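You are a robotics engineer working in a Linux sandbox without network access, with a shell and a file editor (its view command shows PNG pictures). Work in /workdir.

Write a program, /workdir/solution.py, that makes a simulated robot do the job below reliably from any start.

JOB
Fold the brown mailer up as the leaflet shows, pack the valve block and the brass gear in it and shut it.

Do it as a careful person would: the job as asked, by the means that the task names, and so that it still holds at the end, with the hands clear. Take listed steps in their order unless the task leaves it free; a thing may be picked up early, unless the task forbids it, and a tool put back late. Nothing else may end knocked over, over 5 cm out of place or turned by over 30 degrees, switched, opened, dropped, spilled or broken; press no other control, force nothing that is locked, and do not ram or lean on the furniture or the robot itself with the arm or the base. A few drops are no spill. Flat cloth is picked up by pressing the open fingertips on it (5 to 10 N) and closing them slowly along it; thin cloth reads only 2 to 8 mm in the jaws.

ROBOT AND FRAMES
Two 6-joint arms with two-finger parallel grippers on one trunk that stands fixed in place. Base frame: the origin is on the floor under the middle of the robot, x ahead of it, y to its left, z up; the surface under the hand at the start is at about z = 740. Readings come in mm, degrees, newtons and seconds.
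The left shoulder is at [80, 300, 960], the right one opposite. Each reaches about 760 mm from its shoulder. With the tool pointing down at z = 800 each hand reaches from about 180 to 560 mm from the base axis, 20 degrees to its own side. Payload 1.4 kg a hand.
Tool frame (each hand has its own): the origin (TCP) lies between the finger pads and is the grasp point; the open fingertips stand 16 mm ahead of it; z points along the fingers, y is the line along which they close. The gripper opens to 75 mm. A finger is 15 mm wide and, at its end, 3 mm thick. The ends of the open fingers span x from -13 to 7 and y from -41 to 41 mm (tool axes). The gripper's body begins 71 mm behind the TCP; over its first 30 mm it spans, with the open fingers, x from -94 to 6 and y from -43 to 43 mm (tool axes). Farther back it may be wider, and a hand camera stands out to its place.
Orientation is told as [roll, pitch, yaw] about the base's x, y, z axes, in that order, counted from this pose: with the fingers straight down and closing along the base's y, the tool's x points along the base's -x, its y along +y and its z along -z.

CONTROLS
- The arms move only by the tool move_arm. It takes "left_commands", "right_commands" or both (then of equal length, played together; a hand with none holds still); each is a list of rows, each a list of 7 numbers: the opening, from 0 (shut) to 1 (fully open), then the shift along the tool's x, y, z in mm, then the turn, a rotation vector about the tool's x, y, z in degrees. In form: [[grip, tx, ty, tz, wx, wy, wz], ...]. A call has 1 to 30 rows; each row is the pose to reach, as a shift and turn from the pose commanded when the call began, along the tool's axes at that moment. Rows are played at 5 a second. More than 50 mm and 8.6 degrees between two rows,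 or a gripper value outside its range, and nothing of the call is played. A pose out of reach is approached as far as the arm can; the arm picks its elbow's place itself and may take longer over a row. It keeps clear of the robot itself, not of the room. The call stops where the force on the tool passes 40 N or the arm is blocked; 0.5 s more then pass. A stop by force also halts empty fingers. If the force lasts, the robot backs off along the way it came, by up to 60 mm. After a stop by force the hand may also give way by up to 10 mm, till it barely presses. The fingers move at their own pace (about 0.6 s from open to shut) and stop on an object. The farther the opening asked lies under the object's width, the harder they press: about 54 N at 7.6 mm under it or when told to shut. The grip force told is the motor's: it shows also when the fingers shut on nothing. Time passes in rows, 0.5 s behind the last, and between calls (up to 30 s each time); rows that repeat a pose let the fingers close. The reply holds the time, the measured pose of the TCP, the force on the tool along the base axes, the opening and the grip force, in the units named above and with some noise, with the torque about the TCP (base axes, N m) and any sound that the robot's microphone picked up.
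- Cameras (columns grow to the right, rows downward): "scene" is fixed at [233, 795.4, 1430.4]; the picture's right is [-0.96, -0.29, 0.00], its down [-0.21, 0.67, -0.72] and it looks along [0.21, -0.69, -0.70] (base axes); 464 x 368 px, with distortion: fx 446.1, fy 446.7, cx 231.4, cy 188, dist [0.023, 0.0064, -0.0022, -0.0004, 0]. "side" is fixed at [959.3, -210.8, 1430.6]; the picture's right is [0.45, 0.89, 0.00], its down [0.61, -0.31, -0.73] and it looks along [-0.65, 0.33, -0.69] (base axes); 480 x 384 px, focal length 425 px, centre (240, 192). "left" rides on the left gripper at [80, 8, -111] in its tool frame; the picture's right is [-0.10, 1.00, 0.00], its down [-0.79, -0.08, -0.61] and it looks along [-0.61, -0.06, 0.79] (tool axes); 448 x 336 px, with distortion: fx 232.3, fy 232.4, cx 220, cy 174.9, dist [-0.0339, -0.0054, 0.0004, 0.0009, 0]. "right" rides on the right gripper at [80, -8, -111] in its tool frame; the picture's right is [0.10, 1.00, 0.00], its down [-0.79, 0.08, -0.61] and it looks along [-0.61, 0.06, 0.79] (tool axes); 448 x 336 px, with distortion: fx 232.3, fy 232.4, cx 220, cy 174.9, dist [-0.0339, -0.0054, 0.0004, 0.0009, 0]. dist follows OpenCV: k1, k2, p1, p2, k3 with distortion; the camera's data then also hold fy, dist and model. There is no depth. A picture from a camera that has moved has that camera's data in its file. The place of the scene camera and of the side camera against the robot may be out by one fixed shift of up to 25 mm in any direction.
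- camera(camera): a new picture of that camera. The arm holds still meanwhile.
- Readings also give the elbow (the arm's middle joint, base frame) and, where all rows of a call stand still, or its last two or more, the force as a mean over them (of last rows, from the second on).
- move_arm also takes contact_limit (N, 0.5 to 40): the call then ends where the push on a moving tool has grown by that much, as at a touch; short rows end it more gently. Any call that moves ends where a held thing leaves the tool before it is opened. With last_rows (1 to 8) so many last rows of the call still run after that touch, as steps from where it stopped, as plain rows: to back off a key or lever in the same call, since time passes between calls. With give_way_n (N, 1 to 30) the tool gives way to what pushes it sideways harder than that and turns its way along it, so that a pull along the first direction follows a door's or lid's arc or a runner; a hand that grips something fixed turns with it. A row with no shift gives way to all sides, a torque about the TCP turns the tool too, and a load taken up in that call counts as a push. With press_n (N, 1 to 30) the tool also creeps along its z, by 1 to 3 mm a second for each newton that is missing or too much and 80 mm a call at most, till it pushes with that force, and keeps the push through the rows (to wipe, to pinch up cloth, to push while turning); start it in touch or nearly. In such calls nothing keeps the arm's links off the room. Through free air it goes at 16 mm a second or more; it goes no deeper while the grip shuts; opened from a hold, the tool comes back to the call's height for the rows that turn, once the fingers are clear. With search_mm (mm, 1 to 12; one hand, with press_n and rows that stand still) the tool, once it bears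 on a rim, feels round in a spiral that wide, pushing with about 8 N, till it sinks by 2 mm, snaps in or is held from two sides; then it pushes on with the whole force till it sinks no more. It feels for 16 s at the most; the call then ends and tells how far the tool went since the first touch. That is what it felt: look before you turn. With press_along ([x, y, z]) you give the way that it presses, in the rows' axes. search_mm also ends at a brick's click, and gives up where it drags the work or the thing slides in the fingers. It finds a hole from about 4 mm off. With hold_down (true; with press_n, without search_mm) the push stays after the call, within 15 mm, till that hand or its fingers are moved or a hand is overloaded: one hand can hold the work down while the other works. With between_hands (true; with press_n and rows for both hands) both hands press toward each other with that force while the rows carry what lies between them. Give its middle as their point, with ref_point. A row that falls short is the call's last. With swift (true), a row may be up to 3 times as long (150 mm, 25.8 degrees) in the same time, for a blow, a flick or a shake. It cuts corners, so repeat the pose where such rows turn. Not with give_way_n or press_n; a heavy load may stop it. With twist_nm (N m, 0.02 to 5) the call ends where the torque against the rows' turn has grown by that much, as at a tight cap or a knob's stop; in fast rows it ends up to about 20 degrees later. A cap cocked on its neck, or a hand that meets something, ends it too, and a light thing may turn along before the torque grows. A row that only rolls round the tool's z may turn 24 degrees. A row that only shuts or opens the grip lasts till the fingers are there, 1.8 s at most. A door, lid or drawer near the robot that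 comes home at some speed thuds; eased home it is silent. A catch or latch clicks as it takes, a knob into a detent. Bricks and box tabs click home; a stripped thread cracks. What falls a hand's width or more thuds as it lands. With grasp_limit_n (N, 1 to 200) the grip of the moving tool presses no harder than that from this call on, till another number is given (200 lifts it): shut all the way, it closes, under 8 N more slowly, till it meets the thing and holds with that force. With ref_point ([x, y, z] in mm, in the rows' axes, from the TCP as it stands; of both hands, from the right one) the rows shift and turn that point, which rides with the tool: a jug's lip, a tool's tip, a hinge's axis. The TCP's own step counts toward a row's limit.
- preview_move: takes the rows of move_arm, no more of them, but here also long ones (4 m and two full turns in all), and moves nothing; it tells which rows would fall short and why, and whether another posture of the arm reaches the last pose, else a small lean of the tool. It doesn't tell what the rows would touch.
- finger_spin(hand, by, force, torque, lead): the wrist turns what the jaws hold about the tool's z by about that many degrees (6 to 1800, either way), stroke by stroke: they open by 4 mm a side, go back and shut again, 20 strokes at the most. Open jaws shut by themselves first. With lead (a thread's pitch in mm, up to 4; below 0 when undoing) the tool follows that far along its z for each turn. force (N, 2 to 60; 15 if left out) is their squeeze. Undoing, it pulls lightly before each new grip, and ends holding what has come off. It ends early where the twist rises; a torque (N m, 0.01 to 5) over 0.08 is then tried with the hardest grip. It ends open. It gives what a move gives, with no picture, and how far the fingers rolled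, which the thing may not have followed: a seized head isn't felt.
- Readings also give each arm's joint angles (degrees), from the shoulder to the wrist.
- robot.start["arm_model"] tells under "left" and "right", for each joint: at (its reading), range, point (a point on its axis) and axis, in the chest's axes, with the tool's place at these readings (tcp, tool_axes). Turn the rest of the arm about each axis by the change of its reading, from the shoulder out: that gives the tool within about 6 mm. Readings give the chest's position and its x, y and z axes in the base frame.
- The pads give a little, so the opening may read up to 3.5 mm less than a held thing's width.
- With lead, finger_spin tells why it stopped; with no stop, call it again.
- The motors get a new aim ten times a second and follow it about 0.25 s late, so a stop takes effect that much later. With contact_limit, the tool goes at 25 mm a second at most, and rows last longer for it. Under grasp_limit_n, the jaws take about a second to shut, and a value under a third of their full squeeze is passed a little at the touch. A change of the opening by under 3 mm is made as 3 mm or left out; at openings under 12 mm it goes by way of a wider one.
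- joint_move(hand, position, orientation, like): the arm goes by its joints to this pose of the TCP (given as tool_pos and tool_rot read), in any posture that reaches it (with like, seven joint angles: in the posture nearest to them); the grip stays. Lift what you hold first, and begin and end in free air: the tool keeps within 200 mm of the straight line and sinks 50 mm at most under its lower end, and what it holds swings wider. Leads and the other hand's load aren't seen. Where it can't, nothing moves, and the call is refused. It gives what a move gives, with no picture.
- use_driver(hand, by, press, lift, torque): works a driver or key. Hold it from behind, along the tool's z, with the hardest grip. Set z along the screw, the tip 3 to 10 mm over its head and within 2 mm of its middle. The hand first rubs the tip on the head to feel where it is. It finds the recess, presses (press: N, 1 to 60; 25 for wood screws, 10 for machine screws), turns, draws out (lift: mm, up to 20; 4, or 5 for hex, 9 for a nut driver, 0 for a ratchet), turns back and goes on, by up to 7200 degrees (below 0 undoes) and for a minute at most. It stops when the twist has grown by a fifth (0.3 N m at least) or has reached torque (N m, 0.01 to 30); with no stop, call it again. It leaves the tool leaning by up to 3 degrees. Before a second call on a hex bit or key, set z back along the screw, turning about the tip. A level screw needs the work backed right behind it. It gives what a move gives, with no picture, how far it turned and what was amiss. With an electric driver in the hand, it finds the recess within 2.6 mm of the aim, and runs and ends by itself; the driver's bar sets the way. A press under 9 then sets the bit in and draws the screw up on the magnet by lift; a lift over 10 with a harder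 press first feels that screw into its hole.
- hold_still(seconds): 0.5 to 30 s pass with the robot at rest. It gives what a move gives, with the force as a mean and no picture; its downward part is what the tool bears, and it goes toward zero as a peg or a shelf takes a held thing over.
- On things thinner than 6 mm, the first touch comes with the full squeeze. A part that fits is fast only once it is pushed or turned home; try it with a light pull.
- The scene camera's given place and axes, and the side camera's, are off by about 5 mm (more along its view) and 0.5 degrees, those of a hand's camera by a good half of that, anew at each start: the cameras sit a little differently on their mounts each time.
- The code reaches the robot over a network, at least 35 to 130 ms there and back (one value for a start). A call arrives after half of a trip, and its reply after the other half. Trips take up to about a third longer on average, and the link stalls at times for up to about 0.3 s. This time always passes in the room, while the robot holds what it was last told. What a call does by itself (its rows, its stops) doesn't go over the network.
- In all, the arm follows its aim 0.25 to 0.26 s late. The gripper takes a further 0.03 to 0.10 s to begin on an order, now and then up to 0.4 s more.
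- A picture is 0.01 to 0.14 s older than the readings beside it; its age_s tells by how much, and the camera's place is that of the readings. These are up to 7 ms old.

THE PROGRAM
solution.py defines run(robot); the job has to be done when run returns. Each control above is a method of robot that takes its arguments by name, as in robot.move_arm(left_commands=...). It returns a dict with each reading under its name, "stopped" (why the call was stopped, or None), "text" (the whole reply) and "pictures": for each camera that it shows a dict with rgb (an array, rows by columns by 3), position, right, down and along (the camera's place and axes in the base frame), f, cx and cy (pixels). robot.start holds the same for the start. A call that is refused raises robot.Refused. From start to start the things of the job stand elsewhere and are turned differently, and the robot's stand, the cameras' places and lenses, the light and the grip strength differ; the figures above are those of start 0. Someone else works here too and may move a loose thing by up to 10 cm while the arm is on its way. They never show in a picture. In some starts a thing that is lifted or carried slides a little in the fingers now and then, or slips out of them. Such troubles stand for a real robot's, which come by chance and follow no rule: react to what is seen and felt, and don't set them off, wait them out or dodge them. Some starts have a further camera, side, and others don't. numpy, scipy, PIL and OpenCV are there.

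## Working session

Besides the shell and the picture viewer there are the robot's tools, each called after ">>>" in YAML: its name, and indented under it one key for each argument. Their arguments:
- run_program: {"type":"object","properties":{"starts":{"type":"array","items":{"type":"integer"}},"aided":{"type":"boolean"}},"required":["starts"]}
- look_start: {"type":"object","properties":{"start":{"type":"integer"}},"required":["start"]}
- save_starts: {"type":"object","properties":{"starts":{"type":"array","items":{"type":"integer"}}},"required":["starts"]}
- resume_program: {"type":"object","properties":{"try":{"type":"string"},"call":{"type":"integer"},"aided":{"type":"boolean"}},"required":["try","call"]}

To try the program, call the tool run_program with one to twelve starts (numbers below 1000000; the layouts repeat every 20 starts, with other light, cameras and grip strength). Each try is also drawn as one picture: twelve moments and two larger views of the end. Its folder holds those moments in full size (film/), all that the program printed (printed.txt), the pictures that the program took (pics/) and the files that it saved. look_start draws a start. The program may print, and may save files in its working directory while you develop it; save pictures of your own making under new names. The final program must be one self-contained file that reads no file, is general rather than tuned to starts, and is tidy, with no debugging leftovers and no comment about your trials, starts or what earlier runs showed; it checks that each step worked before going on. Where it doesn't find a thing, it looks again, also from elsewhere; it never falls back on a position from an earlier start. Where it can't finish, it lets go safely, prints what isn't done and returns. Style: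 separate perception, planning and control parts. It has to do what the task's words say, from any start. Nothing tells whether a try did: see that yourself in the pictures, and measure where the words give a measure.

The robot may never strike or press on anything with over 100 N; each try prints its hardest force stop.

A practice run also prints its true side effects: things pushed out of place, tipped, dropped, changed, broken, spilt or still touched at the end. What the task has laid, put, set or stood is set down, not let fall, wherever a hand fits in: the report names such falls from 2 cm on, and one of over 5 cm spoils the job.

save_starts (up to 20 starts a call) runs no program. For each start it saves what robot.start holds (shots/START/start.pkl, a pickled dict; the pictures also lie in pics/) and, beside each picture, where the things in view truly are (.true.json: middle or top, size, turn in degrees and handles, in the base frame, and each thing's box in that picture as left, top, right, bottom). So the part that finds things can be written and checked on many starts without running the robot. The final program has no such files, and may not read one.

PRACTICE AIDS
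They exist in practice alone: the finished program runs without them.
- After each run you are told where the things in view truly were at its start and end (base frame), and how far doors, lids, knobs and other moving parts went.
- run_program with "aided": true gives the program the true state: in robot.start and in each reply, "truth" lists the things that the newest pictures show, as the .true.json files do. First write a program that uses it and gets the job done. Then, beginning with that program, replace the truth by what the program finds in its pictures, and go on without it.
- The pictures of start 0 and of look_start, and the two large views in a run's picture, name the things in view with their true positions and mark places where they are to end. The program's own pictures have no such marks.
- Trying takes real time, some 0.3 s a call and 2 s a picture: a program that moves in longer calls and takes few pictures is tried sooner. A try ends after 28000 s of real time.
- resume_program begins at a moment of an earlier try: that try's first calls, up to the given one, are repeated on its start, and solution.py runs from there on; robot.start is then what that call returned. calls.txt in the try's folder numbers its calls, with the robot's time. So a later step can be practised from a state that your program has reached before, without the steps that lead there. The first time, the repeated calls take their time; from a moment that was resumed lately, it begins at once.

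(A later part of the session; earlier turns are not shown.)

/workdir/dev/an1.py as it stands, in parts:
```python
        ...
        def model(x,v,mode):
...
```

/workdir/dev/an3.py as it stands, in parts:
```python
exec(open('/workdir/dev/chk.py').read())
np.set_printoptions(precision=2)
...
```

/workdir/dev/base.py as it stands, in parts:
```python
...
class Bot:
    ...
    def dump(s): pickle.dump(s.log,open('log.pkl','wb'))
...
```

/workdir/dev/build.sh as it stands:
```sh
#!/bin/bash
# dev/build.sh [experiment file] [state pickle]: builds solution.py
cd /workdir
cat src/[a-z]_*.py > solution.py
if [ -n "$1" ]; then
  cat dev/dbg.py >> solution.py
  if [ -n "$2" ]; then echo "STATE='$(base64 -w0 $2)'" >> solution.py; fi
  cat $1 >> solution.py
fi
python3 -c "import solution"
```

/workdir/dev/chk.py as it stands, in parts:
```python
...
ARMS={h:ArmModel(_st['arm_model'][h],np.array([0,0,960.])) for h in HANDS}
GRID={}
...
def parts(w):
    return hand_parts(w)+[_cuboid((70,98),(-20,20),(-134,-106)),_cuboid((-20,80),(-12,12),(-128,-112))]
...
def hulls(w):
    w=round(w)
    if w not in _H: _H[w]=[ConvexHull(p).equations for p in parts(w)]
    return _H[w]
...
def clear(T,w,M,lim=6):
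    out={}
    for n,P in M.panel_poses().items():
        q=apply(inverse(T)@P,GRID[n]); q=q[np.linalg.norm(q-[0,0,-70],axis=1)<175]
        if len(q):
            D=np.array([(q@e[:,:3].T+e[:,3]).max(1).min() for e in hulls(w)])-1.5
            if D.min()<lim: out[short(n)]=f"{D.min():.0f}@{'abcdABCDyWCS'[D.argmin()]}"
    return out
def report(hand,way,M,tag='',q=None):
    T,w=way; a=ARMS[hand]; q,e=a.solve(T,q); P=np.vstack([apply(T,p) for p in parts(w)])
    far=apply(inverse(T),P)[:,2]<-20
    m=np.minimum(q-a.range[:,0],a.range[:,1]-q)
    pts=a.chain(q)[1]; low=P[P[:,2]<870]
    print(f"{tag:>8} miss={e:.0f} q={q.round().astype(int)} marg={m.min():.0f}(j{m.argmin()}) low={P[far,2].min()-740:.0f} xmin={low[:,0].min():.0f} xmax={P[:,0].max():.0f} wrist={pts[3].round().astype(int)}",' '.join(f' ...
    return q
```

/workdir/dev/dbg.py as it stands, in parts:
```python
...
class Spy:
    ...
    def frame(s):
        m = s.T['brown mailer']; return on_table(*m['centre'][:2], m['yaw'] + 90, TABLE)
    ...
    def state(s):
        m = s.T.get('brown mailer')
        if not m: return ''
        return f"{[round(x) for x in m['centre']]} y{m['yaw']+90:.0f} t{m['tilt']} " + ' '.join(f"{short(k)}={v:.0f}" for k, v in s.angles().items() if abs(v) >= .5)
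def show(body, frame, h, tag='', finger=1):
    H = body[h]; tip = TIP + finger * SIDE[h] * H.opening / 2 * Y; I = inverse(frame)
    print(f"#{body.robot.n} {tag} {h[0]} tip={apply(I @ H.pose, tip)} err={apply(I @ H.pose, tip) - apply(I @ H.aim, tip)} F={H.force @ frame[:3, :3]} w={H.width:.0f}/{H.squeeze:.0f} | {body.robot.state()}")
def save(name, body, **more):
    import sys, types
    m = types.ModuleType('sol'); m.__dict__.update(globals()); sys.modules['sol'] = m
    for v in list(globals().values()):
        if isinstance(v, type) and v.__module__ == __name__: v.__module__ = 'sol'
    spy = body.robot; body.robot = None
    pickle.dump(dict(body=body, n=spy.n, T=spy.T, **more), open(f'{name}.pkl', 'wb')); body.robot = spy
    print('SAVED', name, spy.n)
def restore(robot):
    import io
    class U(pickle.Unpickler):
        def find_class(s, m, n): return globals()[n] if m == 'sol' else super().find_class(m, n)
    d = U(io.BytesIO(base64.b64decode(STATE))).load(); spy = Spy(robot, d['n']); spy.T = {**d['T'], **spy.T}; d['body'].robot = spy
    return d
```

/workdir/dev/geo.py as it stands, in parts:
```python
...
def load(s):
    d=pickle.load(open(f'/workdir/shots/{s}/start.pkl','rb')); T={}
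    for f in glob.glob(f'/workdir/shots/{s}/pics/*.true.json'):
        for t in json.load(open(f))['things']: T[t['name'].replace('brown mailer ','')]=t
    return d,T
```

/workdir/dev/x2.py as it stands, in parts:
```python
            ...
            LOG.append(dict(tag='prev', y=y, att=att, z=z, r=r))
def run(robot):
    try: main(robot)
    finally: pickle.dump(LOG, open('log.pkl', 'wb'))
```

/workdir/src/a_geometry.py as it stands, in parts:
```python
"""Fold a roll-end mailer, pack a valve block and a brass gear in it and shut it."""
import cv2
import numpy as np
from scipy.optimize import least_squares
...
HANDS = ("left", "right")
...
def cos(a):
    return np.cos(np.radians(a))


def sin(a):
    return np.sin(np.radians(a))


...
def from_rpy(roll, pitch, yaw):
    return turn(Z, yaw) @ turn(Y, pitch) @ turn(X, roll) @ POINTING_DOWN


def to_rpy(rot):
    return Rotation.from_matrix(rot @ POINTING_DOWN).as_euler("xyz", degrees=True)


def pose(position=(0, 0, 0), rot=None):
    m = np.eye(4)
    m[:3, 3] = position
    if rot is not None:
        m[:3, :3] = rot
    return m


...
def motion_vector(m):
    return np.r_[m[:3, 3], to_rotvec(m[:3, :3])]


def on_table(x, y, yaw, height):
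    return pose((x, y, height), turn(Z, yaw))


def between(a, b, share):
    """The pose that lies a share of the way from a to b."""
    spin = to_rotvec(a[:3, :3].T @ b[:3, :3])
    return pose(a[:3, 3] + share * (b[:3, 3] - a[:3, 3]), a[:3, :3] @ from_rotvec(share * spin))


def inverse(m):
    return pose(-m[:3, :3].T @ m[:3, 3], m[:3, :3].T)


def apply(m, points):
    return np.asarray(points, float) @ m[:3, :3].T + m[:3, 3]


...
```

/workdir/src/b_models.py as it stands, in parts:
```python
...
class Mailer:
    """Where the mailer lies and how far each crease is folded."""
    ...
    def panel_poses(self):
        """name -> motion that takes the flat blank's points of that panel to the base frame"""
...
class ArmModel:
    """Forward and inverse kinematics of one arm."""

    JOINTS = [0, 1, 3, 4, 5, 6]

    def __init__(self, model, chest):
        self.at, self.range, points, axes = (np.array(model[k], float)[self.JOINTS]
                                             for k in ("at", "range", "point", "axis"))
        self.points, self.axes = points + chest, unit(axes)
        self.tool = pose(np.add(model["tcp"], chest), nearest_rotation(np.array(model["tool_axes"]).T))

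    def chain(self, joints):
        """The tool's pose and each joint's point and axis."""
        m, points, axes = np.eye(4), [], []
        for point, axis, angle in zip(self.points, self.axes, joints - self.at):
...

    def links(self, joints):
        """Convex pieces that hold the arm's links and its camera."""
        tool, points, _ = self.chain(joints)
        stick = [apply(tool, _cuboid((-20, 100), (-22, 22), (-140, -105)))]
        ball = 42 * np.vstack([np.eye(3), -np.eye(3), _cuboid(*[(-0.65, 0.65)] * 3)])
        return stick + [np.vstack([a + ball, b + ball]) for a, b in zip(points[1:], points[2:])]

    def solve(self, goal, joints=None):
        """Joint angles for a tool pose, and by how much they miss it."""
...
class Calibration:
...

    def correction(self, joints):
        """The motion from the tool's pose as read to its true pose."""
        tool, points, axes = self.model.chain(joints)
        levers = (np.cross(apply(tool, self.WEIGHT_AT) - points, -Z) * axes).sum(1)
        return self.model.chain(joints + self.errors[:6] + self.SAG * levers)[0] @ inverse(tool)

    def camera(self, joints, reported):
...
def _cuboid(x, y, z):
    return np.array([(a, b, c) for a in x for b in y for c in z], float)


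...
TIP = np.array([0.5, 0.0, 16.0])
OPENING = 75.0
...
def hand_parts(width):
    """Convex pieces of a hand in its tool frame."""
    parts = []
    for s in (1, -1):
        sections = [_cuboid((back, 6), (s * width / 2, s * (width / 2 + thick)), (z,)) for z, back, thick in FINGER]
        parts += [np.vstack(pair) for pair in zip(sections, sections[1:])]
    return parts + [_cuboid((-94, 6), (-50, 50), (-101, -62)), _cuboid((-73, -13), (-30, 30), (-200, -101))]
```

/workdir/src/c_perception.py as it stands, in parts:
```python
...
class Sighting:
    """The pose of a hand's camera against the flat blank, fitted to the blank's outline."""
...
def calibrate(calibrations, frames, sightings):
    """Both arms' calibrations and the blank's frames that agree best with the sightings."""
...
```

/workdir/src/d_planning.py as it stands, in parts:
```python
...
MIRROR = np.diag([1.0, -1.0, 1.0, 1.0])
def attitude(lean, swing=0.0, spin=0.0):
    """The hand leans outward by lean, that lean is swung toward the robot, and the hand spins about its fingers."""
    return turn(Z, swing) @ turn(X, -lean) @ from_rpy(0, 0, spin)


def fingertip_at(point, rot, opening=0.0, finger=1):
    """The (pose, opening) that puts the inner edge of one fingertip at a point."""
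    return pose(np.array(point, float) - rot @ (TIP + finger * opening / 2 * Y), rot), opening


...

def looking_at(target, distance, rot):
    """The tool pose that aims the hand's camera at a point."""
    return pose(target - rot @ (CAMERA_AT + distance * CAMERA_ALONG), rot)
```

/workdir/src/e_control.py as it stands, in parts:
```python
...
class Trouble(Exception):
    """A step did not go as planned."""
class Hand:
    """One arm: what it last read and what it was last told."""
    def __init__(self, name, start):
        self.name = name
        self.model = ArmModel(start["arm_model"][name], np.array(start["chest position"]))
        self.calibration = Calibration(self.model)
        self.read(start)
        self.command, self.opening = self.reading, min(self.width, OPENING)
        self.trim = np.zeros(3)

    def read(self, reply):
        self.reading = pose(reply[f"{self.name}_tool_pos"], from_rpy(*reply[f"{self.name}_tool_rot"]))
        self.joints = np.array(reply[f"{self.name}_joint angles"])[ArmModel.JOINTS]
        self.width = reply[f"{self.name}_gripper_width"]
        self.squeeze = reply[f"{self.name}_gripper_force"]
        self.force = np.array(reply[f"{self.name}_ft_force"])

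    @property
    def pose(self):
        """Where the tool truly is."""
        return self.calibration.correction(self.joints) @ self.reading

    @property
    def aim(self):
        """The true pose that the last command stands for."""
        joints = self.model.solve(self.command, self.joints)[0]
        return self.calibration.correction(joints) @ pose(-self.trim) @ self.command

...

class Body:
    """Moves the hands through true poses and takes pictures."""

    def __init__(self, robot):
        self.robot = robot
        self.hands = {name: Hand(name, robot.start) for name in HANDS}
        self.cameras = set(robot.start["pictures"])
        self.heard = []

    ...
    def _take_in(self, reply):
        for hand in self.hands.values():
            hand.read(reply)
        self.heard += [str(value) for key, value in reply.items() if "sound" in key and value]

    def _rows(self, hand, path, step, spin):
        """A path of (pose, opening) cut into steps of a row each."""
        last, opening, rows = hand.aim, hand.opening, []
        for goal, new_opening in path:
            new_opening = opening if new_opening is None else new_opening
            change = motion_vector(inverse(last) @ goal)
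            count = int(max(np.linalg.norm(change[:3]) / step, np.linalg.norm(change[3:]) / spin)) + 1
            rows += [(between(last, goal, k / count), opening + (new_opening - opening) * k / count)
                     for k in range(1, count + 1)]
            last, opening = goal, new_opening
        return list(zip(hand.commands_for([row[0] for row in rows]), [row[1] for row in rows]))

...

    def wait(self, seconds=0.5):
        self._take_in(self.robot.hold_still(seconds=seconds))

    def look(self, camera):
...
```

```bash
cd /workdir
python3 - <<'EOF'
s=open('src/a_geometry.py').read()
s=s.replace("import cv2\n","from typing import NamedTuple\n\nimport cv2\n")
open('src/a_geometry.py','w').write(s)
s=open('src/b_models.py').read()
s=s.replace('''    JOINTS = [0, 1, 3, 4, 5, 6]
''','''    JOINTS = [0, 1, 3, 4, 5, 6]
    STIFFNESS = np.array([200, 190, 200, 14.5, 14.5, 6.5])  # N m / rad, motors and links together
    FRICTION = np.array([0.05, 0.22, 0.16, 0.6, 0.65, 0.55])  # degrees by which a moving joint trails
''')
s=s.replace('''    def links(self, joints):''','''    def deflection(self, joints, point, force):
        """By how much the joints must be told to go further, so that a point pushes with a force."""
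        _, points, axes = self.chain(joints)
        return np.degrees(np.cross(axes, (point - points) / 1000) @ force / self.STIFFNESS)

    def links(self, joints):''')
s=s.replace('''    def correction(self, joints):
        """The motion from the tool's pose as read to its true pose."""
        tool, points, axes = self.model.chain(joints)
        levers = (np.cross(apply(tool, self.WEIGHT_AT) - points, -Z) * axes).sum(1)
        return self.model.chain(joints + self.errors[:6] + self.SAG * levers)[0] @ inverse(tool)
''','''    def offsets(self, joints):
        """True joint angles less those read."""
        tool, points, axes = self.model.chain(joints)
        return self.errors[:6] + self.SAG * (np.cross(apply(tool, self.WEIGHT_AT) - points, -Z) * axes).sum(1)

    def correction(self, joints):
        """The motion from the tool's pose as read to its true pose."""
        return self.model.chain(joints + self.offsets(joints))[0] @ inverse(self.model.chain(joints)[0])
''')
open('src/b_models.py','w').write(s)
s=open('src/d_planning.py').read()
i=s.index('def fingertip_at'); j=s.index('def looking_at')
s=s[:i]+'''class Way(NamedTuple):
    """A way point: the tool's pose, the opening, and the force with which a point of the tool pushes."""
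    pose: np.ndarray
    opening: float
    force: np.ndarray = np.zeros(3)
    point: np.ndarray = TIP

    def shifted(self, shift):
        return self._replace(pose=pose(shift) @ self.pose)

    def pushing(self, force):
        return self._replace(force=np.array(force, float))

    def toward(self, other, share):
        rot = between(self.pose, other.pose, share)[:3, :3]
        opening, force, point, place = (a + share * (b - a) for a, b in zip(
            (*self[1:], apply(self.pose, self.point)), (*other[1:], apply(other.pose, other.point))))
        return Way(pose(place - rot @ point, rot), opening, force, point)


def fingertip_at(place, rot, opening=0.0, finger=1):
    """The way point that puts the inner edge of one fingertip at a place."""
    point = TIP + finger * opening / 2 * Y
    return Way(pose(np.array(place, float) - rot @ point, rot), opening, point=point)


def placed(hand, frame, path):
    """A path planned for the left hand, for this hand in the base frame."""
    flip = np.eye(4) if hand == "left" else MIRROR
    return [Way(frame @ flip @ way.pose @ flip, way.opening, (frame @ flip)[:3, :3] @ way.force, apply(flip, way.point))
            for way in path]


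'''+s[j:]
open('src/d_planning.py','w').write(s)
s=open('src/e_control.py').read()
s=s.replace('''        self.command, self.opening = self.reading, min(self.width, OPENING)
        self.trim = np.zeros(3)
''','''        self.halt(min(self.width, OPENING))
''')
i=s.index('    @property\n    def aim'); j=s.index('class Body')
s=s[:i]+'''    def halt(self, opening):
        """The command now stands where the tool is."""
        self.command, self.aim = self.reading, Way(self.pose, opening)
        self.aimed_joints, self.heading = self.joints + self.calibration.offsets(self.joints), np.zeros(6)

    def command_for(self, way, slow=True):
        """The pose to command next: it makes up for calibration, friction and the force wanted."""
        joints = self.model.solve(way.pose, self.aimed_joints)[0]
        self.heading = np.clip(self.heading + (joints - self.aimed_joints) / 0.4, -1, 1) * slow
        lead = (self.model.FRICTION * self.heading - self.calibration.offsets(joints)
                + self.model.deflection(joints, apply(way.pose, way.point), way.force))
        self.aim, self.aimed_joints = way, joints
        return self.model.chain(joints + lead)[0] @ inverse(self.model.chain(joints)[0]) @ way.pose


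'''+s[j:]
i=s.index('    def _rows'); j=s.index('    def wait')
s=s[:i]+'''    @staticmethod
    def _rows(last, path, step, spin):
        """A path cut into way points of one row each."""
        rows = []
        for way in path:
            change = motion_vector(inverse(last.pose) @ way.pose)
            count = 1 + int(max(np.linalg.norm(change[:3]) / step, np.linalg.norm(change[3:]) / spin,
                                np.linalg.norm(way.force - last.force) / 4))
            rows += [last.toward(way, k / count) for k in range(1, count + 1)]
            last = way
        return rows

    def _send(self, order, names, **arguments):
        try:
            reply = order(**arguments)
            self._take_in(reply)
            reasons = [reply["stopped"]] + [f"{key}: {value}" for key, value in reply.items() if "out of reach" in key]
        except self.robot.Refused as refusal:
            reasons = [str(refusal)]
        for reason in filter(None, reasons):
            for name in names:
                self[name].halt(self[name].aim.opening)
            raise Trouble(f"a move did not get through ({reason})")

    def follow(self, paths, step=10.0, spin=5.0, **options):
        """Plays a path for each hand named; step and spin limit the mm and degrees of a row."""
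        rows = {name: self._rows(self[name].aim, path, step, spin) for name, path in paths.items()}
        count = max(map(len, rows.values()))
        for first in range(0, count, 30):
            arguments = {}
            for name, ways in rows.items():
                hand, origin = self[name], inverse(self[name].command)
                arguments[f"{name}_commands"] = table = []
                for way in (ways + ways[-1:] * (count - len(ways)))[first:first + 30]:
                    hand.command = hand.command_for(way)
                    grip = float(np.clip(way.opening / OPENING, 0, 1))
                    table.append([grip] + motion_vector(origin @ hand.command).tolist())
            self._send(self.robot.move_arm, rows, **arguments, **options)

    def move(self, name, *path, **options):
        self.follow({name: path}, **options)

    def grip(self, name, opening, **options):
        self.move(name, *[self[name].aim._replace(opening=opening)] * 3, **options)

    def jump(self, name, way):
        """Through free air, by the joints; the opening stays."""
        hand = self[name]
        hand.command = hand.command_for(way._replace(opening=hand.aim.opening), slow=False)
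        self._send(self.robot.joint_move, [name], hand=name, position=hand.command[:3, 3].tolist(),
                   orientation=to_rpy(hand.command[:3, :3]).tolist())

'''+s[j:]
open('src/e_control.py','w').write(s)
s=open('dev/dbg.py').read()
i=s.index('def show'); j=s.index('def save')
s=s[:i]+'''def show(body, frame, h, tag=''):
    H = body[h]; tip = H.aim.point; I = inverse(frame); r = lambda v: ' '.join(f'{x:.1f}' for x in v)
    print(f"#{body.robot.n} {tag} {h[0]} tip={r(apply(I @ H.pose, tip))} err={r(apply(I @ H.pose, tip) - apply(I @ H.aim.pose, tip))} F={r(H.force @ frame[:3, :3])} w={H.width:.0f}/{H.squeeze:.0f} | {body.robot.state()}")
'''+s[j:]+'''def run(robot):
    try: main(robot)
    except Exception: print(traceback.format_exc()[-700:])
'''
open('dev/dbg.py','w').write(s)
s=open('dev/chk.py').read()
s=s.replace("T,w=way;","T,w=way[:2];")
open('dev/chk.py','w').write(s)
EOF
cat > dev/x1.py <<'EOF'
PARK = Way(pose((260, 430, 950), from_rpy(0, 0, 0)), OPENING)
def survey_poses(hand, frame):
    out = []
    for lean, swing, spin, dist, at in ((5, 0, 0, 260, (40, 30)), (45, 0, 0, 260, (60, 40)), (50, 10, -70, 240, (30, 40)), (25, -30, 80, 250, (30, 50)), (35, 60, -10, 250, (30, 40)), (5, 0, -110, 250, (40, 30))):
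        out.append(Way(looking_at(np.array([*at, 0.]), dist, attitude(lean, swing, spin)), OPENING))
    return placed(hand, pose(frame[:3, 3]), out)
def main(robot):
    body = Body(Spy(robot)); spy = body.robot
    body.follow({h: placed(h, np.eye(4), [PARK]) for h in HANDS}, step=40)
    body.look('scene'); F = spy.frame(); S = []
    for h in HANDS:
        for p in survey_poses(h, F):
            if p.pose[2, 3] < 800: p.pose[2, 3] = 800
            body.jump(h, p)
            s = Sighting(body.look(h), F, 0)
            if s.good: S.append(s)
        body.jump(h, placed(h, np.eye(4), [PARK])[0])
    cal, (F2,) = calibrate({h: body[h].calibration for h in HANDS}, [F], S)
    for h in HANDS: body[h].calibration = cal[h]
    body.look('scene'); body.wait()
    save('s1', body, F=F2, F0=F)
    OUT = []
    for y in (60, 200):
      for att in ((0, 0, 0), (0, 0, -90), (0, 0, 80), (45, 0, 0), (45, 90, 0), (45, 90, -90), (30, 90, -90), (45, 50, 0)):
        for z in (760, 860):
            goal = pose((400, y, z), attitude(*att)); H = body['left']
            rows = [goal] + [pose((-k * 8, 0, 0)) @ goal for k in range(1, 30)]
            r = robot.preview_move(left_commands=[[0.] + motion_vector(inverse(H.command) @ g).tolist() for g in rows])
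            OUT.append(dict(y=y, att=att, z=z, r={k: v for k, v in r.items() if k != 'truth'}))
    pickle.dump(OUT, open('prev.pkl', 'wb'))
    F = F2
    P = lambda h, *w: placed(h, F, w)
    hold = fingertip_at((-20, 40, 4), attitude(35, 30, 0))
    body.jump('right', P('right', hold.shifted(50 * Z))[0]); body.grip('right', 0)
    body.move('right', *P('right', hold.shifted(6 * Z))); show(body, F, 'right', 'above')
    for d in (0, 6, 12, 18): body.move('right', *P('right', hold.pushing(-d * Z))); show(body, F, 'right', f'press {d}')
    R = attitude(10); u = 85
    tip = lambda v, z, R=R: fingertip_at((u, v, z), R, 75)
    body.jump('left', P('left', tip(154, 50))[0]); body.move('left', *P('left', tip(154, 8))); show(body, F, 'left', 'above')
    body.move('left', *P('left', tip(154, .5).pushing(-3 * Z))); show(body, F, 'left', 'down')
    for f in (0, 4, 8): body.move('left', *P('left', tip(147, .5).pushing((0, -f - 2, -2)))); show(body, F, 'left', f'f{f}')
    for a in (5, 10, 15, 20, 25, 30, 35, 40, 45): body.move('left', *P('left', tip(95 + 52 * cos(a), .5 + 52 * sin(a)).pushing((0, -8 * cos(a), -8 * sin(a))))); show(body, F, 'left', f'a{a}')
    body.move('left', *P('left', tip(160, 35))); show(body, F, 'left', 'off')
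    body.look('scene'); body.wait()
    save('s2', body, F=F)
EOF
dev/build.sh dev/x1.py
```

```text
(no output)
```

>>> run_program:
  starts: [17]
  aided: true

```text
start 17: the program ran to its end; ended at 53 s after 87 calls; force stops 0; side effects: mailer is still touched; picture: runs/018_start17/film.png
truly, at the start (base frame, mm): brown mailer middle [379.0, 4.0, 741.0], turned -98.0 degrees; valve block middle [484.0, 325.0, 748.0], turned -75.0 degrees; brown mailer inside top [383.0, 3.0, 743.0], turned -98.0 degrees; brass gear middle [558.0, -288.0, 748.0], turned 89.0 degrees; brown mailer right inner wall middle [351.0, -194.0, 741.0], turned to 0.0 degrees (shut 90.0, open 0.0); brown mailer left inner wall middle [406.0, 201.0, 741.0], turned to 0.0 degrees (shut 90.0, open 0.0); brown mailer right wall top middle [356.0, -160.0, 741.0], turned to 0.0 degrees (shut 90.0, open 0.0); brown mailer left wall top middle [402.0, 167.0, 741.0], turned to 0.0 degrees (shut 90.0, open 0.0); brown mailer right outer wall middle [360.0, -125.0, 741.0], turned to -0.0 degrees (shut 90.0, open 0.0); brown mailer right front ear middle [276.0, -103.0, 741.0], turned to -0.0 degrees (shut 90.0, open 0.0); brown mailer left front ear middle [310.0, 135.0, 741.0], turned to -0.0 degrees (shut 90.0, open 0.0)
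truly, at the end (base frame, mm): brown mailer middle [379.0, 2.0, 741.0], turned -99.0 degrees; valve block middle [484.0, 325.0, 748.0], turned -75.0 degrees; brown mailer inside top [383.0, 2.0, 743.0], turned -99.0 degrees; brass gear middle [558.0, -288.0, 748.0], turned 89.0 degrees; brown mailer left back ear middle [483.0, 107.0, 749.0], turned to 16.5 degrees (shut 90.0, open 0.0); brown mailer front wall middle [292.0, 16.0, 742.0], turned to 0.0 degrees (shut 90.0, open 0.0); brown mailer right outer wall middle [360.0, -126.0, 742.0], turned to 0.0 degrees (shut 90.0, open 0.0); brown mailer right front ear middle [275.0, -103.0, 742.0], turned to 0.0 degrees (shut 90.0, open 0.0); brown mailer left outer wall middle [399.0, 131.0, 742.0], turned to 0.0 degrees (shut 90.0, open 0.0); brown mailer left lid wing middle [569.0, 85.0, 742.0], turned to 0.0 degrees (shut 90.0, open 0.0); brown mailer left wall top middle [404.0, 165.0, 742.0], turned to -0.0 degrees (shut 90.0, open 0.0); brown mailer right wall top middle [354.0, -161.0, 742.0], turned to -0.0 degrees (shut 90.0, open 0.0); brown mailer left inner wall middle [409.0, 199.0, 742.0], turned to -0.0 degrees (shut 90.0, open 0.0); brown mailer back wall middle [466.0, -11.0, 741.0], turned to -0.0 degrees (shut 90.0, open 0.0); brown mailer right back ear middle [447.0, -129.0, 742.0], turned to 0.0 degrees (shut 90.0, open 0.0); brown mailer right inner wall middle [349.0, -194.0, 742.0], turned to -0.0 degrees (shut 90.0, open 0.0)
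truly, parts that move: brown mailer right inner wall turns from 90 (shut) to 0 (open) degrees: 0 at the start, 0 to 0 on the way, -0 at the end; brown mailer left inner wall turns from 90 (shut) to 0 (open) degrees: 0 at the start, 0 to 0 on the way, -0 at the end; brown mailer right wall top turns from 90 (shut) to 0 (open) degrees: 0 at the start, 0 to 0 on the way, -0 at the end; brown mailer left wall top turns from 90 (shut) to 0 (open) degrees: 0 at the start, 0 to 0 on the way, -0 at the end; brown mailer right outer wall turns from 90 (shut) to 0 (open) degrees: -0 at the start, -0 to -0 on the way, 0 at the end; brown mailer right front ear turns from 90 (shut) to 0 (open) degrees: -0 at the start, -0 to -0 on the way, 0 at the end; brown mailer left front ear turns from 90 (shut) to 0 (open) degrees: -0 at the start, -0 to -0 on the way, 0 at the end; brown mailer left outer wall turns from 90 (shut) to 0 (open) degrees: -0 at the start, -0 to -0 on the way, 0 at the end
SAVED s1 30
#33 above r tip=-21.3 -42.2 8.6 err=-1.3 -2.2 -1.4 F=0.3 0.3 1.8 w=0/35 | [379, 4, 741] y-8 t0 
#34 press 0 r tip=-20.5 -41.5 3.7 err=-0.5 -1.5 -0.3 F=-0.4 -0.4 2.3 w=0/35 | [379, 4, 741] y-8 t0 
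#35 press 6 r tip=-21.0 -42.1 1.1 err=-1.0 -2.1 -2.9 F=-1.1 -2.4 9.3 w=0/35 | [379, 4, 741] y-8 t0 
#36 press 12 r tip=-23.5 -43.2 -1.1 err=-3.5 -3.2 -5.1 F=-0.9 -3.6 16.3 w=0/35 | [379, 4, 741] y-8 t0 
#37 press 18 r tip=-25.1 -44.8 -2.7 err=-5.1 -4.8 -6.7 F=-0.6 -4.4 23.0 w=0/35 | [379, 4, 741] y-8 t0 
#39 above l tip=84.7 155.9 8.1 err=-0.3 1.9 0.1 F=-2.5 -0.7 1.0 w=75/0 | [379, 4, 741] y-8 t0 
#40 down l tip=85.1 156.7 -0.7 err=0.1 2.7 -1.2 F=-1.4 0.4 7.8 w=75/0 | [379, 4, 741] y-8 t0 
#41 f0 l tip=84.3 147.2 -0.2 err=-0.7 0.2 -0.7 F=-4.7 4.3 3.2 w=75/0 | [379, 4, 741] y-8 t0 
#42 f4 l tip=84.4 142.6 0.1 err=-0.6 -4.4 -0.4 F=-7.6 6.1 0.5 w=75/0 | [379, 4, 741] y-8 t0 
#43 f8 l tip=84.0 140.5 0.4 err=-1.0 -6.5 -0.1 F=3.8 10.0 4.0 w=75/0 | [379, 4, 741] y-8 t0 
#44 a5 l tip=86.5 139.4 3.0 err=1.5 -7.4 -2.1 F=1.3 5.6 -1.7 w=75/0 | [379, 2, 741] y-9 t0 lbe=2
#45 a10 l tip=86.4 139.5 8.3 err=1.4 -6.7 -1.3 F=5.2 5.2 -2.1 w=75/1 | [379, 2, 741] y-9 t0 lbe=7
#46 a15 l tip=86.5 138.7 11.7 err=1.5 -6.5 -2.3 F=-1.2 5.6 -0.8 w=75/0 | [379, 2, 741] y-9 t0 lbe=11
#47 a20 l tip=86.2 137.9 15.2 err=1.2 -5.9 -3.0 F=-0.1 6.4 -1.6 w=75/0 | [379, 2, 741] y-9 t0 lbe=16
#48 a25 l tip=86.1 136.7 19.2 err=1.1 -5.4 -3.3 F=8.7 4.4 0.2 w=75/0 | [379, 2, 741] y-9 t0 lbe=20
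#49 a30 l tip=85.9 134.1 24.9 err=0.9 -5.9 -1.6 F=5.7 5.9 2.4 w=75/0 | [379, 2, 741] y-9 t0 lbe=28
#50 a35 l tip=86.1 133.5 26.3 err=1.1 -4.1 -4.0 F=-0.6 7.4 0.9 w=75/0 | [379, 2, 741] y-9 t0 lbe=29
#51 a40 l tip=86.0 130.5 31.2 err=1.0 -4.4 -2.7 F=-1.8 6.5 2.0 w=75/0 | [379, 2, 741] y-9 t0 lbe=36
#52 a45 l tip=85.9 127.4 34.8 err=0.9 -4.3 -2.5 F=-4.2 6.7 2.4 w=75/0 | [379, 2, 741] y-9 t0 lbe=42
#53 off l tip=85.5 157.7 34.3 err=0.5 -2.3 -0.7 F=-1.2 0.0 -1.3 w=75/0 | [379, 2, 741] y-9 t0 lbe=16
SAVED s2 55
```

```bash
cd /workdir && python3 - <<'EOF'
import pickle,glob
O=pickle.load(open(sorted(glob.glob('runs/*/prev.pkl'))[-1],'rb'))
print(O[0])
EOF
tail -1 $(ls -d runs/*|tail -1)/calls.txt
```

```text
{'y': 60, 'att': (0, 0, 0), 'z': 760, 'r': {'stopped': None, 'text': "left hand would fall short: row 30 (row 30: the arm would meet the robot's body; short by 4.0 mm and 0.0 degrees; no clear posture reaches the last pose from here; it does with the tool turned by [-11.0, 11.0, 0.0] degrees about the base axes)", 'left hand would fall short': "row 30 (row 30: the arm would meet the robot's body; short by 4.0 mm and 0.0 degrees; no clear posture reaches the last pose from here; it does with the tool turned by [-11.0, 11.0, 0.0] degrees about the base axes)", 'pictures': {}}}
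87 53.1 s hold_still
```

```bash
cd /workdir && cat > dev/an4.py <<'EOF'
exec(open('/workdir/dev/chk.py').read())
import re
O=pickle.load(open('runs/018_start17/prev.pkl','rb'))
for o in O:
    t=o['r']['text']; m=re.search(r'row (\d+)[^(]*\(row \d+: ([^;]*);',t)
    if not m: print(o['y'],o['att'],o['z'],t[:60]); continue
    k=int(m.group(1))-1; T=pose((400-8*k,o['y'],o['z']),attitude(*o['att'])); q,e=ARMS['left'].solve(T); p=ARMS['left'].chain(q)[1]
    print(o['y'],o['att'],o['z'],'x',400-8*k,m.group(2)[-14:],'cam',apply(T,(84,8,-120)).round(),'body',apply(T,(-90,0,-80)).round(),'j6',apply(T,(-43,0,-190)).round(),'j4',p[3].round())
EOF
python3 dev/an4.py
```

```text
60 (0, 0, 0) 760 x 168 e robot's body cam [ 84.  68. 880.] body [258.  60. 840.] j6 [211.  60. 950.] j4 [ 212.   60. 1000.]
60 (0, 0, 0) 860 x 168 e robot's body cam [ 84.  68. 980.] body [258.  60. 940.] j6 [ 211.   60. 1050.] j4 [ 212.   60. 1100.]
60 (0, 0, -90) 760 x 224 e robot's body cam [232. 144. 880.] body [224. -30. 840.] j6 [224.  17. 950.] j4 [ 224.   16. 1000.]
60 (0, 0, -90) 860 x 200 e robot's body cam [208. 144. 980.] body [200. -30. 940.] j6 [ 200.   17. 1050.] j4 [ 200.   16. 1100.]
60 (0, 0, 80) 760 x 288  the shoulder) cam [266. -21. 880.] body [304. 149. 840.] j6 [295. 102. 950.] j4 [ 296.  103. 1000.]
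60 (0, 0, 80) 860 x 288  the shoulder) cam [266. -21. 980.] body [304. 149. 940.] j6 [ 295.  102. 1050.] j4 [ 296.  103. 1100.]
60 (45, 0, 0) 760 x 264 e robot's body cam [180. 151. 839.] body [354. 117. 817.] j6 [307. 194. 894.] j4 [281. 191. 945.]
60 (45, 0, 0) 860 x 168 e robot's body cam [ 84. 151. 939.] body [258. 117. 917.] j6 [211. 194. 994.] j4 [ 181.  202. 1040.]
60 (45, 90, 0) 760 x 400  the shoulder) cam [309. -24. 839.] body [343. 150. 817.] j6 [266. 103. 894.] j4 [249. 134. 937.]
60 (45, 90, 0) 860 x 400  the shoulder) cam [309. -24. 939.] body [343. 150. 917.] j6 [266. 103. 994.] j4 [ 249.  134. 1037.]
60 (45, 90, -90) 760 x 312 e robot's body cam [168.  68. 785.] body [319.  60. 880.] j6 [208.  60. 925.] j4 [205.  90. 973.]
60 (45, 90, -90) 860 x 168 e robot's body cam [ 24.  68. 885.] body [175.  60. 980.] j6 [  64.   60. 1025.] j4 [  81.   67. 1082.]
60 (30, 90, -90) 760 x 304 e robot's body cam [171.  68. 822.] body [342.  60. 874.] j6 [246.  60. 946.] j4 [243.  80. 995.]
60 (30, 90, -90) 860 every row is in reach
60 (45, 50, 0) 760 x 296 e robot's body cam [173.  54. 839.] body [311. 165. 817.] j6 [221. 179. 894.] j4 [192. 201. 930.]
60 (45, 50, 0) 860 x 224 e robot's body cam [101.  54. 939.] body [239. 165. 917.] j6 [149. 179. 994.] j4 [ 130.  210. 1030.]
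200 (0, 0, 0) 760 x 184 e robot's body cam [100. 208. 880.] body [274. 200. 840.] j6 [227. 200. 950.] j4 [ 228.  200. 1000.]
200 (0, 0, 0) 860 x 168 e robot's body cam [ 84. 208. 980.] body [258. 200. 940.] j6 [ 211.  200. 1050.] j4 [ 212.  200. 1100.]
200 (0, 0, -90) 760 x 224 e robot's body cam [232. 284. 880.] body [224. 110. 840.] j6 [224. 157. 950.] j4 [ 224.  156. 1000.]
200 (0, 0, -90) 860 x 200 e robot's body cam [208. 284. 980.] body [200. 110. 940.] j6 [ 200.  157. 1050.] j4 [ 200.  156. 1100.]
200 (0, 0, 80) 760 x 224 e robot's body cam [202. 119. 880.] body [240. 289. 840.] j6 [231. 242. 950.] j4 [ 232.  243. 1000.]
200 (0, 0, 80) 860 x 200 e robot's body cam [178. 119. 980.] body [216. 289. 940.] j6 [ 207.  242. 1050.] j4 [ 208.  243. 1100.]
200 (45, 0, 0) 760 x 264 e robot's body cam [180. 291. 839.] body [354. 257. 817.] j6 [307. 334. 894.] j4 [313. 318. 951.]
200 (45, 0, 0) 860 x 224 e robot's body cam [140. 291. 939.] body [314. 257. 917.] j6 [267. 334. 994.] j4 [ 274.  318. 1051.]
200 (45, 90, 0) 760 x 312  the shoulder) cam [221. 116. 839.] body [255. 290. 817.] j6 [178. 243. 894.] j4 [152. 262. 930.]
200 (45, 90, 0) 860 x 256 e robot's body cam [165. 116. 939.] body [199. 290. 917.] j6 [122. 243. 994.] j4 [ 102.  270. 1039.]
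200 (45, 90, -90) 760 x 312 e robot's body cam [168. 208. 785.] body [319. 200. 880.] j6 [208. 200. 925.] j4 [184. 225. 965.]
200 (45, 90, -90) 860 x 248 e robot's body cam [104. 208. 885.] body [255. 200. 980.] j6 [ 144.  200. 1025.] j4 [ 131.  230. 1069.]
200 (30, 90, -90) 760 x 304 e robot's body cam [171. 208. 822.] body [342. 200. 874.] j6 [246. 200. 946.] j4 [229. 215. 992.]
200 (30, 90, -90) 860 x 168 e robot's body cam [ 35. 208. 922.] body [206. 200. 974.] j6 [ 110.  200. 1046.] j4 [ 111.  218. 1097.]
200 (45, 50, 0) 760 x 296 e robot's body cam [173. 194. 839.] body [311. 305. 817.] j6 [221. 319. 894.] j4 [191. 307. 937.]
200 (45, 50, 0) 860 x 224 e robot's body cam [101. 194. 939.] body [239. 305. 917.] j6 [149. 319. 994.] j4 [ 120.  305. 1038.]
```

```bash
cd /workdir
python3 - <<'EOF'
s=open('src/b_models.py').read()
s=s.replace("return parts + [_cuboid((-94, 6), (-50, 50), (-101, -62)), _cuboid((-73, -13), (-30, 30), (-200, -101))]",
"""return parts + [_cuboid((-90, 6), (-30, 30), (-71, -61)), _cuboid((-94, 6), (-45, 45), (-101, -71)),
                    _cuboid((-73, -13), (-30, 30), (-200, -101))]""")
open('src/b_models.py','w').write(s)
s=open('dev/chk.py').read().replace("'abcdABCDyWCS'","'abcdABCDpyWKS'"); open('dev/chk.py','w').write(s)
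EOF
cat > dev/d2.py <<'EOF'
exec(open('/workdir/dev/chk.py').read())
import itertools
F=on_table(340,0,0,740); HS=hulls(0); PTS=np.vstack(parts(0))
def wall(a,h,v,off): return (56.5+h*cos(a)+off*sin(a),v,max(4,1.5+h*sin(a)-off*cos(a)))
def dist(T,P):
    q=apply(inverse(T),P); return min((q@e[:,:3].T+e[:,3]).max(1).min() for e in HS)-1.5
for a,v,h in ((0,108,42),(10,100,42),(20,88,46),(30,86,48),(40,85,50),(50,85,50),(65,85,50),(80,85,50),(95,85,50),(110,82,50)):
    PP=Mailer(F,{'back':a}).panel_poses(); W=np.vstack([apply(PP['left wing'],GRID['left wing'][::3]),apply(PP['lid'],GRID['lid'][GRID['lid'][:,1]>60][::3])])
    E={e:apply(Mailer(F,{'back':a,'left back ear':e}).panel_poses()['left back ear'],GRID['left back ear'][GRID['left back ear'][:,1]>120][::2]) for e in range(0,80,10)}
    res=[]
    for lean,sw,sp in itertools.product(range(50,85,5),range(-20,51,10),(-15,0,15)):
        T=placed('left',F,[fingertip_at(wall(a,h,v,7),attitude(lean,sw,sp))])[0].pose; P=apply(T,PTS); low=P[PTS[:,2]<-20,2].min()-740
        if low<8: continue
        d=dist(T,W)
        if d<0: continue
        e=next((e for e in E if dist(T,E[e])>0),99); res.append((e+2*max(0,5-d),lean,sw,sp,e,round(d),round(low)))
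    res.sort(); print(a,[r[1:] for r in res[:7]],len(res))
EOF
time python3 dev/d2.py
```

```text
0 [(50, -20, -15, 0, 11, 24), (50, -20, 0, 0, 10, 25), (50, -10, -15, 0, 14, 24), (50, -10, 0, 0, 15, 25), (50, 0, -15, 0, 17, 24), (50, 0, 0, 0, 19, 25), (50, 10, -15, 0, 21, 24)] 48
10 [(50, 0, -15, 0, 8, 24), (50, 0, 0, 0, 9, 25), (50, 10, -15, 0, 13, 24), (50, 20, -15, 0, 14, 24), (50, 30, -15, 0, 14, 24), (50, 40, -15, 0, 14, 24), (50, 50, -15, 0, 14, 24)] 46
20 [(50, 30, -15, 0, 6, 31), (50, 40, -15, 0, 7, 31), (50, 50, -15, 0, 7, 31), (50, 50, 0, 0, 10, 32), (55, 30, -15, 0, 7, 24), (55, 40, -15, 0, 8, 24), (55, 50, -15, 0, 8, 24)] 35
30 [(50, 50, -15, 0, 5, 40), (50, 50, 0, 0, 8, 40), (50, 50, 15, 0, 12, 23), (55, 50, -15, 0, 6, 33), (55, 50, 0, 0, 9, 32), (60, 50, -15, 0, 6, 24), (65, 50, -15, 0, 7, 16)] 37
40 [(50, 50, 0, 0, 6, 49), (50, 50, 15, 0, 9, 32), (55, 50, 0, 0, 7, 41), (65, 50, -15, 0, 5, 24), (60, 50, -15, 0, 4, 33), (55, 50, -15, 0, 3, 41), (50, 50, -15, 0, 2, 49)] 40
50 [(50, 50, 15, 0, 8, 39), (50, 50, 0, 0, 5, 56), (60, 50, -15, 0, 3, 40), (75, -20, 0, 0, 2, 14), (55, 50, -15, 0, 2, 48), (60, 40, -15, 0, 1, 40), (50, 50, -15, 0, 0, 56)] 57
65 [(75, -20, -15, 0, 7, 23), (75, -20, 0, 0, 7, 23), (75, -10, -15, 0, 6, 23), (75, -10, 0, 0, 7, 23), (80, -20, -15, 0, 10, 15), (80, -20, 0, 0, 10, 15), (80, -10, 0, 0, 10, 15)] 85
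80 [(70, -20, -15, 0, 8, 37), (70, -20, 0, 0, 5, 37), (70, -20, 15, 0, 5, 15), (70, -10, -15, 0, 5, 37), (75, -20, -15, 0, 10, 29), (75, -20, 0, 0, 9, 29), (75, -10, -15, 0, 9, 29)] 89
95 [(60, -20, -15, 0, 6, 57), (65, -20, -15, 0, 8, 48), (65, -20, 0, 0, 6, 48), (65, -20, 15, 0, 6, 27), (70, -20, -15, 0, 9, 39), (70, -20, 0, 0, 6, 39), (70, -20, 15, 0, 6, 18)] 99
110 [(50, -20, -15, 0, 6, 71), (50, -20, 15, 0, 5, 55), (50, -10, 15, 0, 6, 55), (50, 0, 15, 0, 5, 55), (55, -20, -15, 0, 6, 64), (55, -20, 0, 0, 5, 64), (55, -20, 15, 0, 5, 45)] 86
real	0m1.368s
user	0m1.451s
sys	0m0.072s
```

```bash
cd /workdir && cat > dev/x3.py <<'EOF'
def wall(a, h, v, off): return (56.5 + h * cos(a) + off * sin(a), v, max(4, 1.5 + h * sin(a) - off * cos(a)))
def main(robot):
    d = restore(robot); body, F = d['body'], d['F']; body.robot.n = 87
    F = F @ on_table(0, -2, -.7, 0)
    P = lambda h, *w: placed(h, F, w)
    def go(w, tag, **kw): body.move('left', *P('left', w), **kw); show(body, F, 'left', tag)
    R = attitude(58, 30)
    go(fingertip_at((85, 168, 30), R, 75), 'pre'); go(fingertip_at((88, 160, 5), R, 75), 'low')
    for a, v, lean, sw, sp in ((0, 112, 58, 30, 0), (10, 102, 62, 30, 0), (20, 88, 68, 30, 0), (30, 85, 70, 28, 0), (45, 85, 72, 22, 10), (60, 85, 70, 20, 20)):
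        go(fingertip_at(wall(a, 46, v, 1.5), attitude(lean, sw, sp), 75), f'a{a}', step=6)
    body.look('scene')
    go(fingertip_at(wall(30, 46, 85, 1.5), attitude(70, 28), 75), 'back')
    go(fingertip_at(wall(24, 46, 85, 1.5), attitude(68, 28), 75), 'back')
    go(fingertip_at((80, 175, 25), attitude(62, 28), 75), 'out')
    body.grip('left', 0); save('s3', body, F=F)
    go(fingertip_at((105, 165, 20), attitude(62, 0)), 'pre')
    for a, lean, sw in ((24, 62, 0), (40, 70, -5), (55, 75, -15), (70, 75, -15), (90, 68, -15), (105, 60, -15)):
        go(fingertip_at(wall(a, 50, 82, 7), attitude(lean, sw)), f'a{a}', step=6); show(body, F, 'right')
    body.look('scene')
    for a, lean, sw in ((70, 75, -15), (45, 72, -10)): go(fingertip_at(wall(a, 50, 82, 7), attitude(lean, sw)), f'a{a}')
    go(fingertip_at((100, 175, 30), attitude(70, 0)), 'out')
    save('s4', body, F=F)
EOF
dev/build.sh dev/x3.py runs/018_start17/s2.pkl
```

```text
(no output)
```

>>> resume_program:
  try: "018_start17"
  call: 87
  aided: true

```text
start 17: the program ran to its end; ended at 79 s after 17 calls; force stops 0; side effects: mailer is still touched; mailer left back ear is still touched; picture: runs/019_start17/film.png
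truly, at the start (base frame, mm): brown mailer middle [379.0, 4.0, 741.0], turned -98.0 degrees; valve block middle [484.0, 325.0, 748.0], turned -75.0 degrees; brown mailer inside top [383.0, 3.0, 743.0], turned -98.0 degrees; brass gear middle [558.0, -288.0, 748.0], turned 89.0 degrees; brown mailer right inner wall middle [351.0, -194.0, 741.0], turned to 0.0 degrees (shut 90.0, open 0.0); brown mailer left inner wall middle [406.0, 201.0, 741.0], turned to 0.0 degrees (shut 90.0, open 0.0); brown mailer right wall top middle [356.0, -160.0, 741.0], turned to 0.0 degrees (shut 90.0, open 0.0); brown mailer left wall top middle [402.0, 167.0, 741.0], turned to 0.0 degrees (shut 90.0, open 0.0); brown mailer right outer wall middle [360.0, -125.0, 741.0], turned to -0.0 degrees (shut 90.0, open 0.0); brown mailer right front ear middle [276.0, -103.0, 741.0], turned to -0.0 degrees (shut 90.0, open 0.0); brown mailer left front ear middle [310.0, 135.0, 741.0], turned to -0.0 degrees (shut 90.0, open 0.0)
truly, at the end (base frame, mm): brown mailer middle [381.0, 2.0, 742.0], turned -101.0 degrees; valve block middle [484.0, 325.0, 748.0], turned -75.0 degrees; brown mailer inside top [385.0, 1.0, 743.0], turned -101.0 degrees; brass gear middle [558.0, -288.0, 748.0], turned 89.0 degrees; brown mailer left back ear middle [482.0, 100.0, 764.0], turned to 38.2 degrees (shut 90.0, open 0.0); brown mailer left lid wing middle [569.0, 79.0, 772.0], turned to 0.0 degrees (shut 90.0, open 0.0); brown mailer front wall middle [295.0, 18.0, 742.0], turned to 1.3 degrees (shut 90.0, open 0.0); brown mailer right outer wall middle [358.0, -126.0, 742.0], turned to 0.5 degrees (shut 90.0, open 0.0); brown mailer right front ear middle [274.0, -100.0, 742.0], turned to 0.4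 degrees (shut 90.0, open 0.0); brown mailer left outer wall middle [405.0, 130.0, 742.0], turned to 0.0 degrees (shut 90.0, open 0.0); brown mailer back wall middle [467.0, -14.0, 750.0], turned to 15.1 degrees (shut 90.0, open 0.0); brown mailer left wall top middle [411.0, 164.0, 742.0], turned to -0.0 degrees (shut 90.0, open 0.0); brown mailer right wall top middle [351.0, -160.0, 742.0], turned to -0.0 degrees (shut 90.0, open 0.0); brown mailer right back ear middle [444.0, -132.0, 749.0], turned to 0.0 degrees (shut 90.0, open 0.0); brown mailer lid middle [549.0, -29.0, 772.0], turned to -0.7 degrees (shut 90.0, open 0.0); brown mailer left inner wall middle [418.0, 198.0, 742.0], turned to -0.0 degrees (shut 90.0, open 0.0)
truly, parts that move: brown mailer right inner wall turns from 90 (shut) to 0 (open) degrees: 0 at the start, 0 to 0 on the way, -0 at the end; brown mailer left inner wall turns from 90 (shut) to 0 (open) degrees: 0 at the start, 0 to 0 on the way, -0 at the end; brown mailer right wall top turns from 90 (shut) to 0 (open) degrees: 0 at the start, 0 to 0 on the way, -0 at the end; brown mailer left wall top turns from 90 (shut) to 0 (open) degrees: 0 at the start, 0 to 0 on the way, -0 at the end; brown mailer right outer wall turns from 90 (shut) to 0 (open) degrees: -0 at the start, -0 to 0.9 on the way, 0.5 at the end; brown mailer right front ear turns from 90 (shut) to 0 (open) degrees: -0 at the start, -0 to 0.4 on the way, 0.4 at the end; brown mailer left front ear turns from 90 (shut) to 0 (open) degrees: -0 at the start, -0 to -0 on the way, 0 at the end; brown mailer left outer wall turns from 90 (shut) to 0 (open) degrees: -0 at the start, -0 to -0 on the way, 0 at the end
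/0 | [379, 2, 741] y-9 t0 lbe=16
#90 a0 l tip=101.5 112.5 3.9 err=-1.0 0.5 -0.1 F=-4.1 -0.2 1.5 w=75/0 | [379, 2, 741] y-9 t0 lbe=29
#91 a10 l tip=99.3 105.6 4.5 err=-2.8 3.6 -3.5 F=-0.2 2.4 -0.2 w=75/0 | [379, 2, 741] y-9 t0 lbe=31
#92 a20 l tip=100.5 97.4 4.0 err=0.3 9.4 -11.8 F=-0.6 5.7 0.5 w=75/0 | [380, 2, 741] y-9 t0 B=3 lbe=31
#93 a30 l tip=101.2 96.6 7.8 err=4.2 11.6 -15.4 F=-1.0 4.6 -3.9 w=75/0 | [380, 2, 742] y-9 t0 B=7 lbe=33
#94 a45 l tip=100.7 96.8 15.1 err=10.6 11.8 -17.9 F=-2.8 1.2 -4.7 w=75/1 | [380, 2, 743] y-9 t1 F=1 B=14 lbe=33
#95 a60 l tip=96.2 98.6 21.2 err=15.4 13.6 -19.4 F=4.5 3.5 -9.6 w=75/0 | [379, 3, 744] y-8 t2 F=2 B=19 lbe=34 ro=1
#97 back l tip=100.6 95.1 10.5 err=3.5 10.1 -12.7 F=4.2 4.9 -5.4 w=75/0 | [380, 3, 741] y-9 t0 F=1 B=12 lbe=33 ro=1
#98 back l tip=104.1 93.5 10.8 err=5.0 8.5 -8.1 F=0.8 3.7 -5.7 w=75/0 | [381, 2, 741] y-10 t0 F=1 B=12 lbe=34 ro=1
#99 out l tip=80.1 174.5 24.3 err=0.1 -0.5 -0.7 F=0.6 0.5 -3.1 w=75/0 | [380, 3, 741] y-9 t0 F=1 B=4 lbe=17 ro=1
SAVED s3 100
#101 pre l tip=108.5 164.3 17.0 err=3.5 -0.7 -3.0 F=-2.9 -1.0 3.1 w=0/36 | [380, 3, 741] y-9 t0 F=1 B=4 lbe=17 ro=1
#102 a24 l tip=107.1 89.0 5.4 err=2.0 7.0 -10.0 F=7.1 9.2 -3.9 w=0/36 | [381, 2, 741] y-10 t0 F=1 B=7 L=-1 lbe=46 ro=0
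#102  r tip=-24.7 -43.9 -3.4 err=-5.2 -5.7 -7.4 F=-0.8 -6.4 24.4 w=0/35 | [381, 2, 741] y-10 t0 F=1 B=7 L=-1 lbe=46 ro=0
#103 a40 l tip=108.8 88.2 9.8 err=9.5 6.2 -18.5 F=-1.5 1.2 -2.7 w=0/36 | [382, 1, 742] y-11 t0 F=1 B=14 L=-1 lbe=39 ro=0
#103  r tip=-24.0 -44.2 -3.5 err=-4.4 -6.0 -7.5 F=-0.3 -4.6 23.0 w=0/35 | [382, 1, 742] y-11 t0 F=1 B=14 L=-1 lbe=39 ro=0
#104 EXTRA {'left hand out of reach, approached as far as the arm can': "row 1 (row 1: the arm can't take that pose from this posture; short by 5.0 mm and 4.0 degrees)"} None
ft', w), **kw); show(body, F, 'left', tag)
                          ~~~~~~~~~^^^^^^^^^^^^^^^^^^^^^^^^^^^^^
  File "solution.py", line 583, in move
    self.follow({name: path}, **options)
    ~~~~~~~~~~~^^^^^^^^^^^^^^^^^^^^^^^^^
  File "solution.py", line 580, in follow
    self._send(self.robot.move_arm, rows, **arguments, **options)
    ~~~~~~~~~~^^^^^^^^^^^^^^^^^^^^^^^^^^^^^^^^^^^^^^^^^^^^^^^^^^^
  File "solution.py", line 565, in _send
    raise Trouble(f"a move did not get through ({reason})")
sol.Trouble: a move did not get through (left hand out of reach, approached as far as the arm can: row 1 (row 1: the arm can't take that pose from this posture; short by 5.0 mm and 4.0 degrees))
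```

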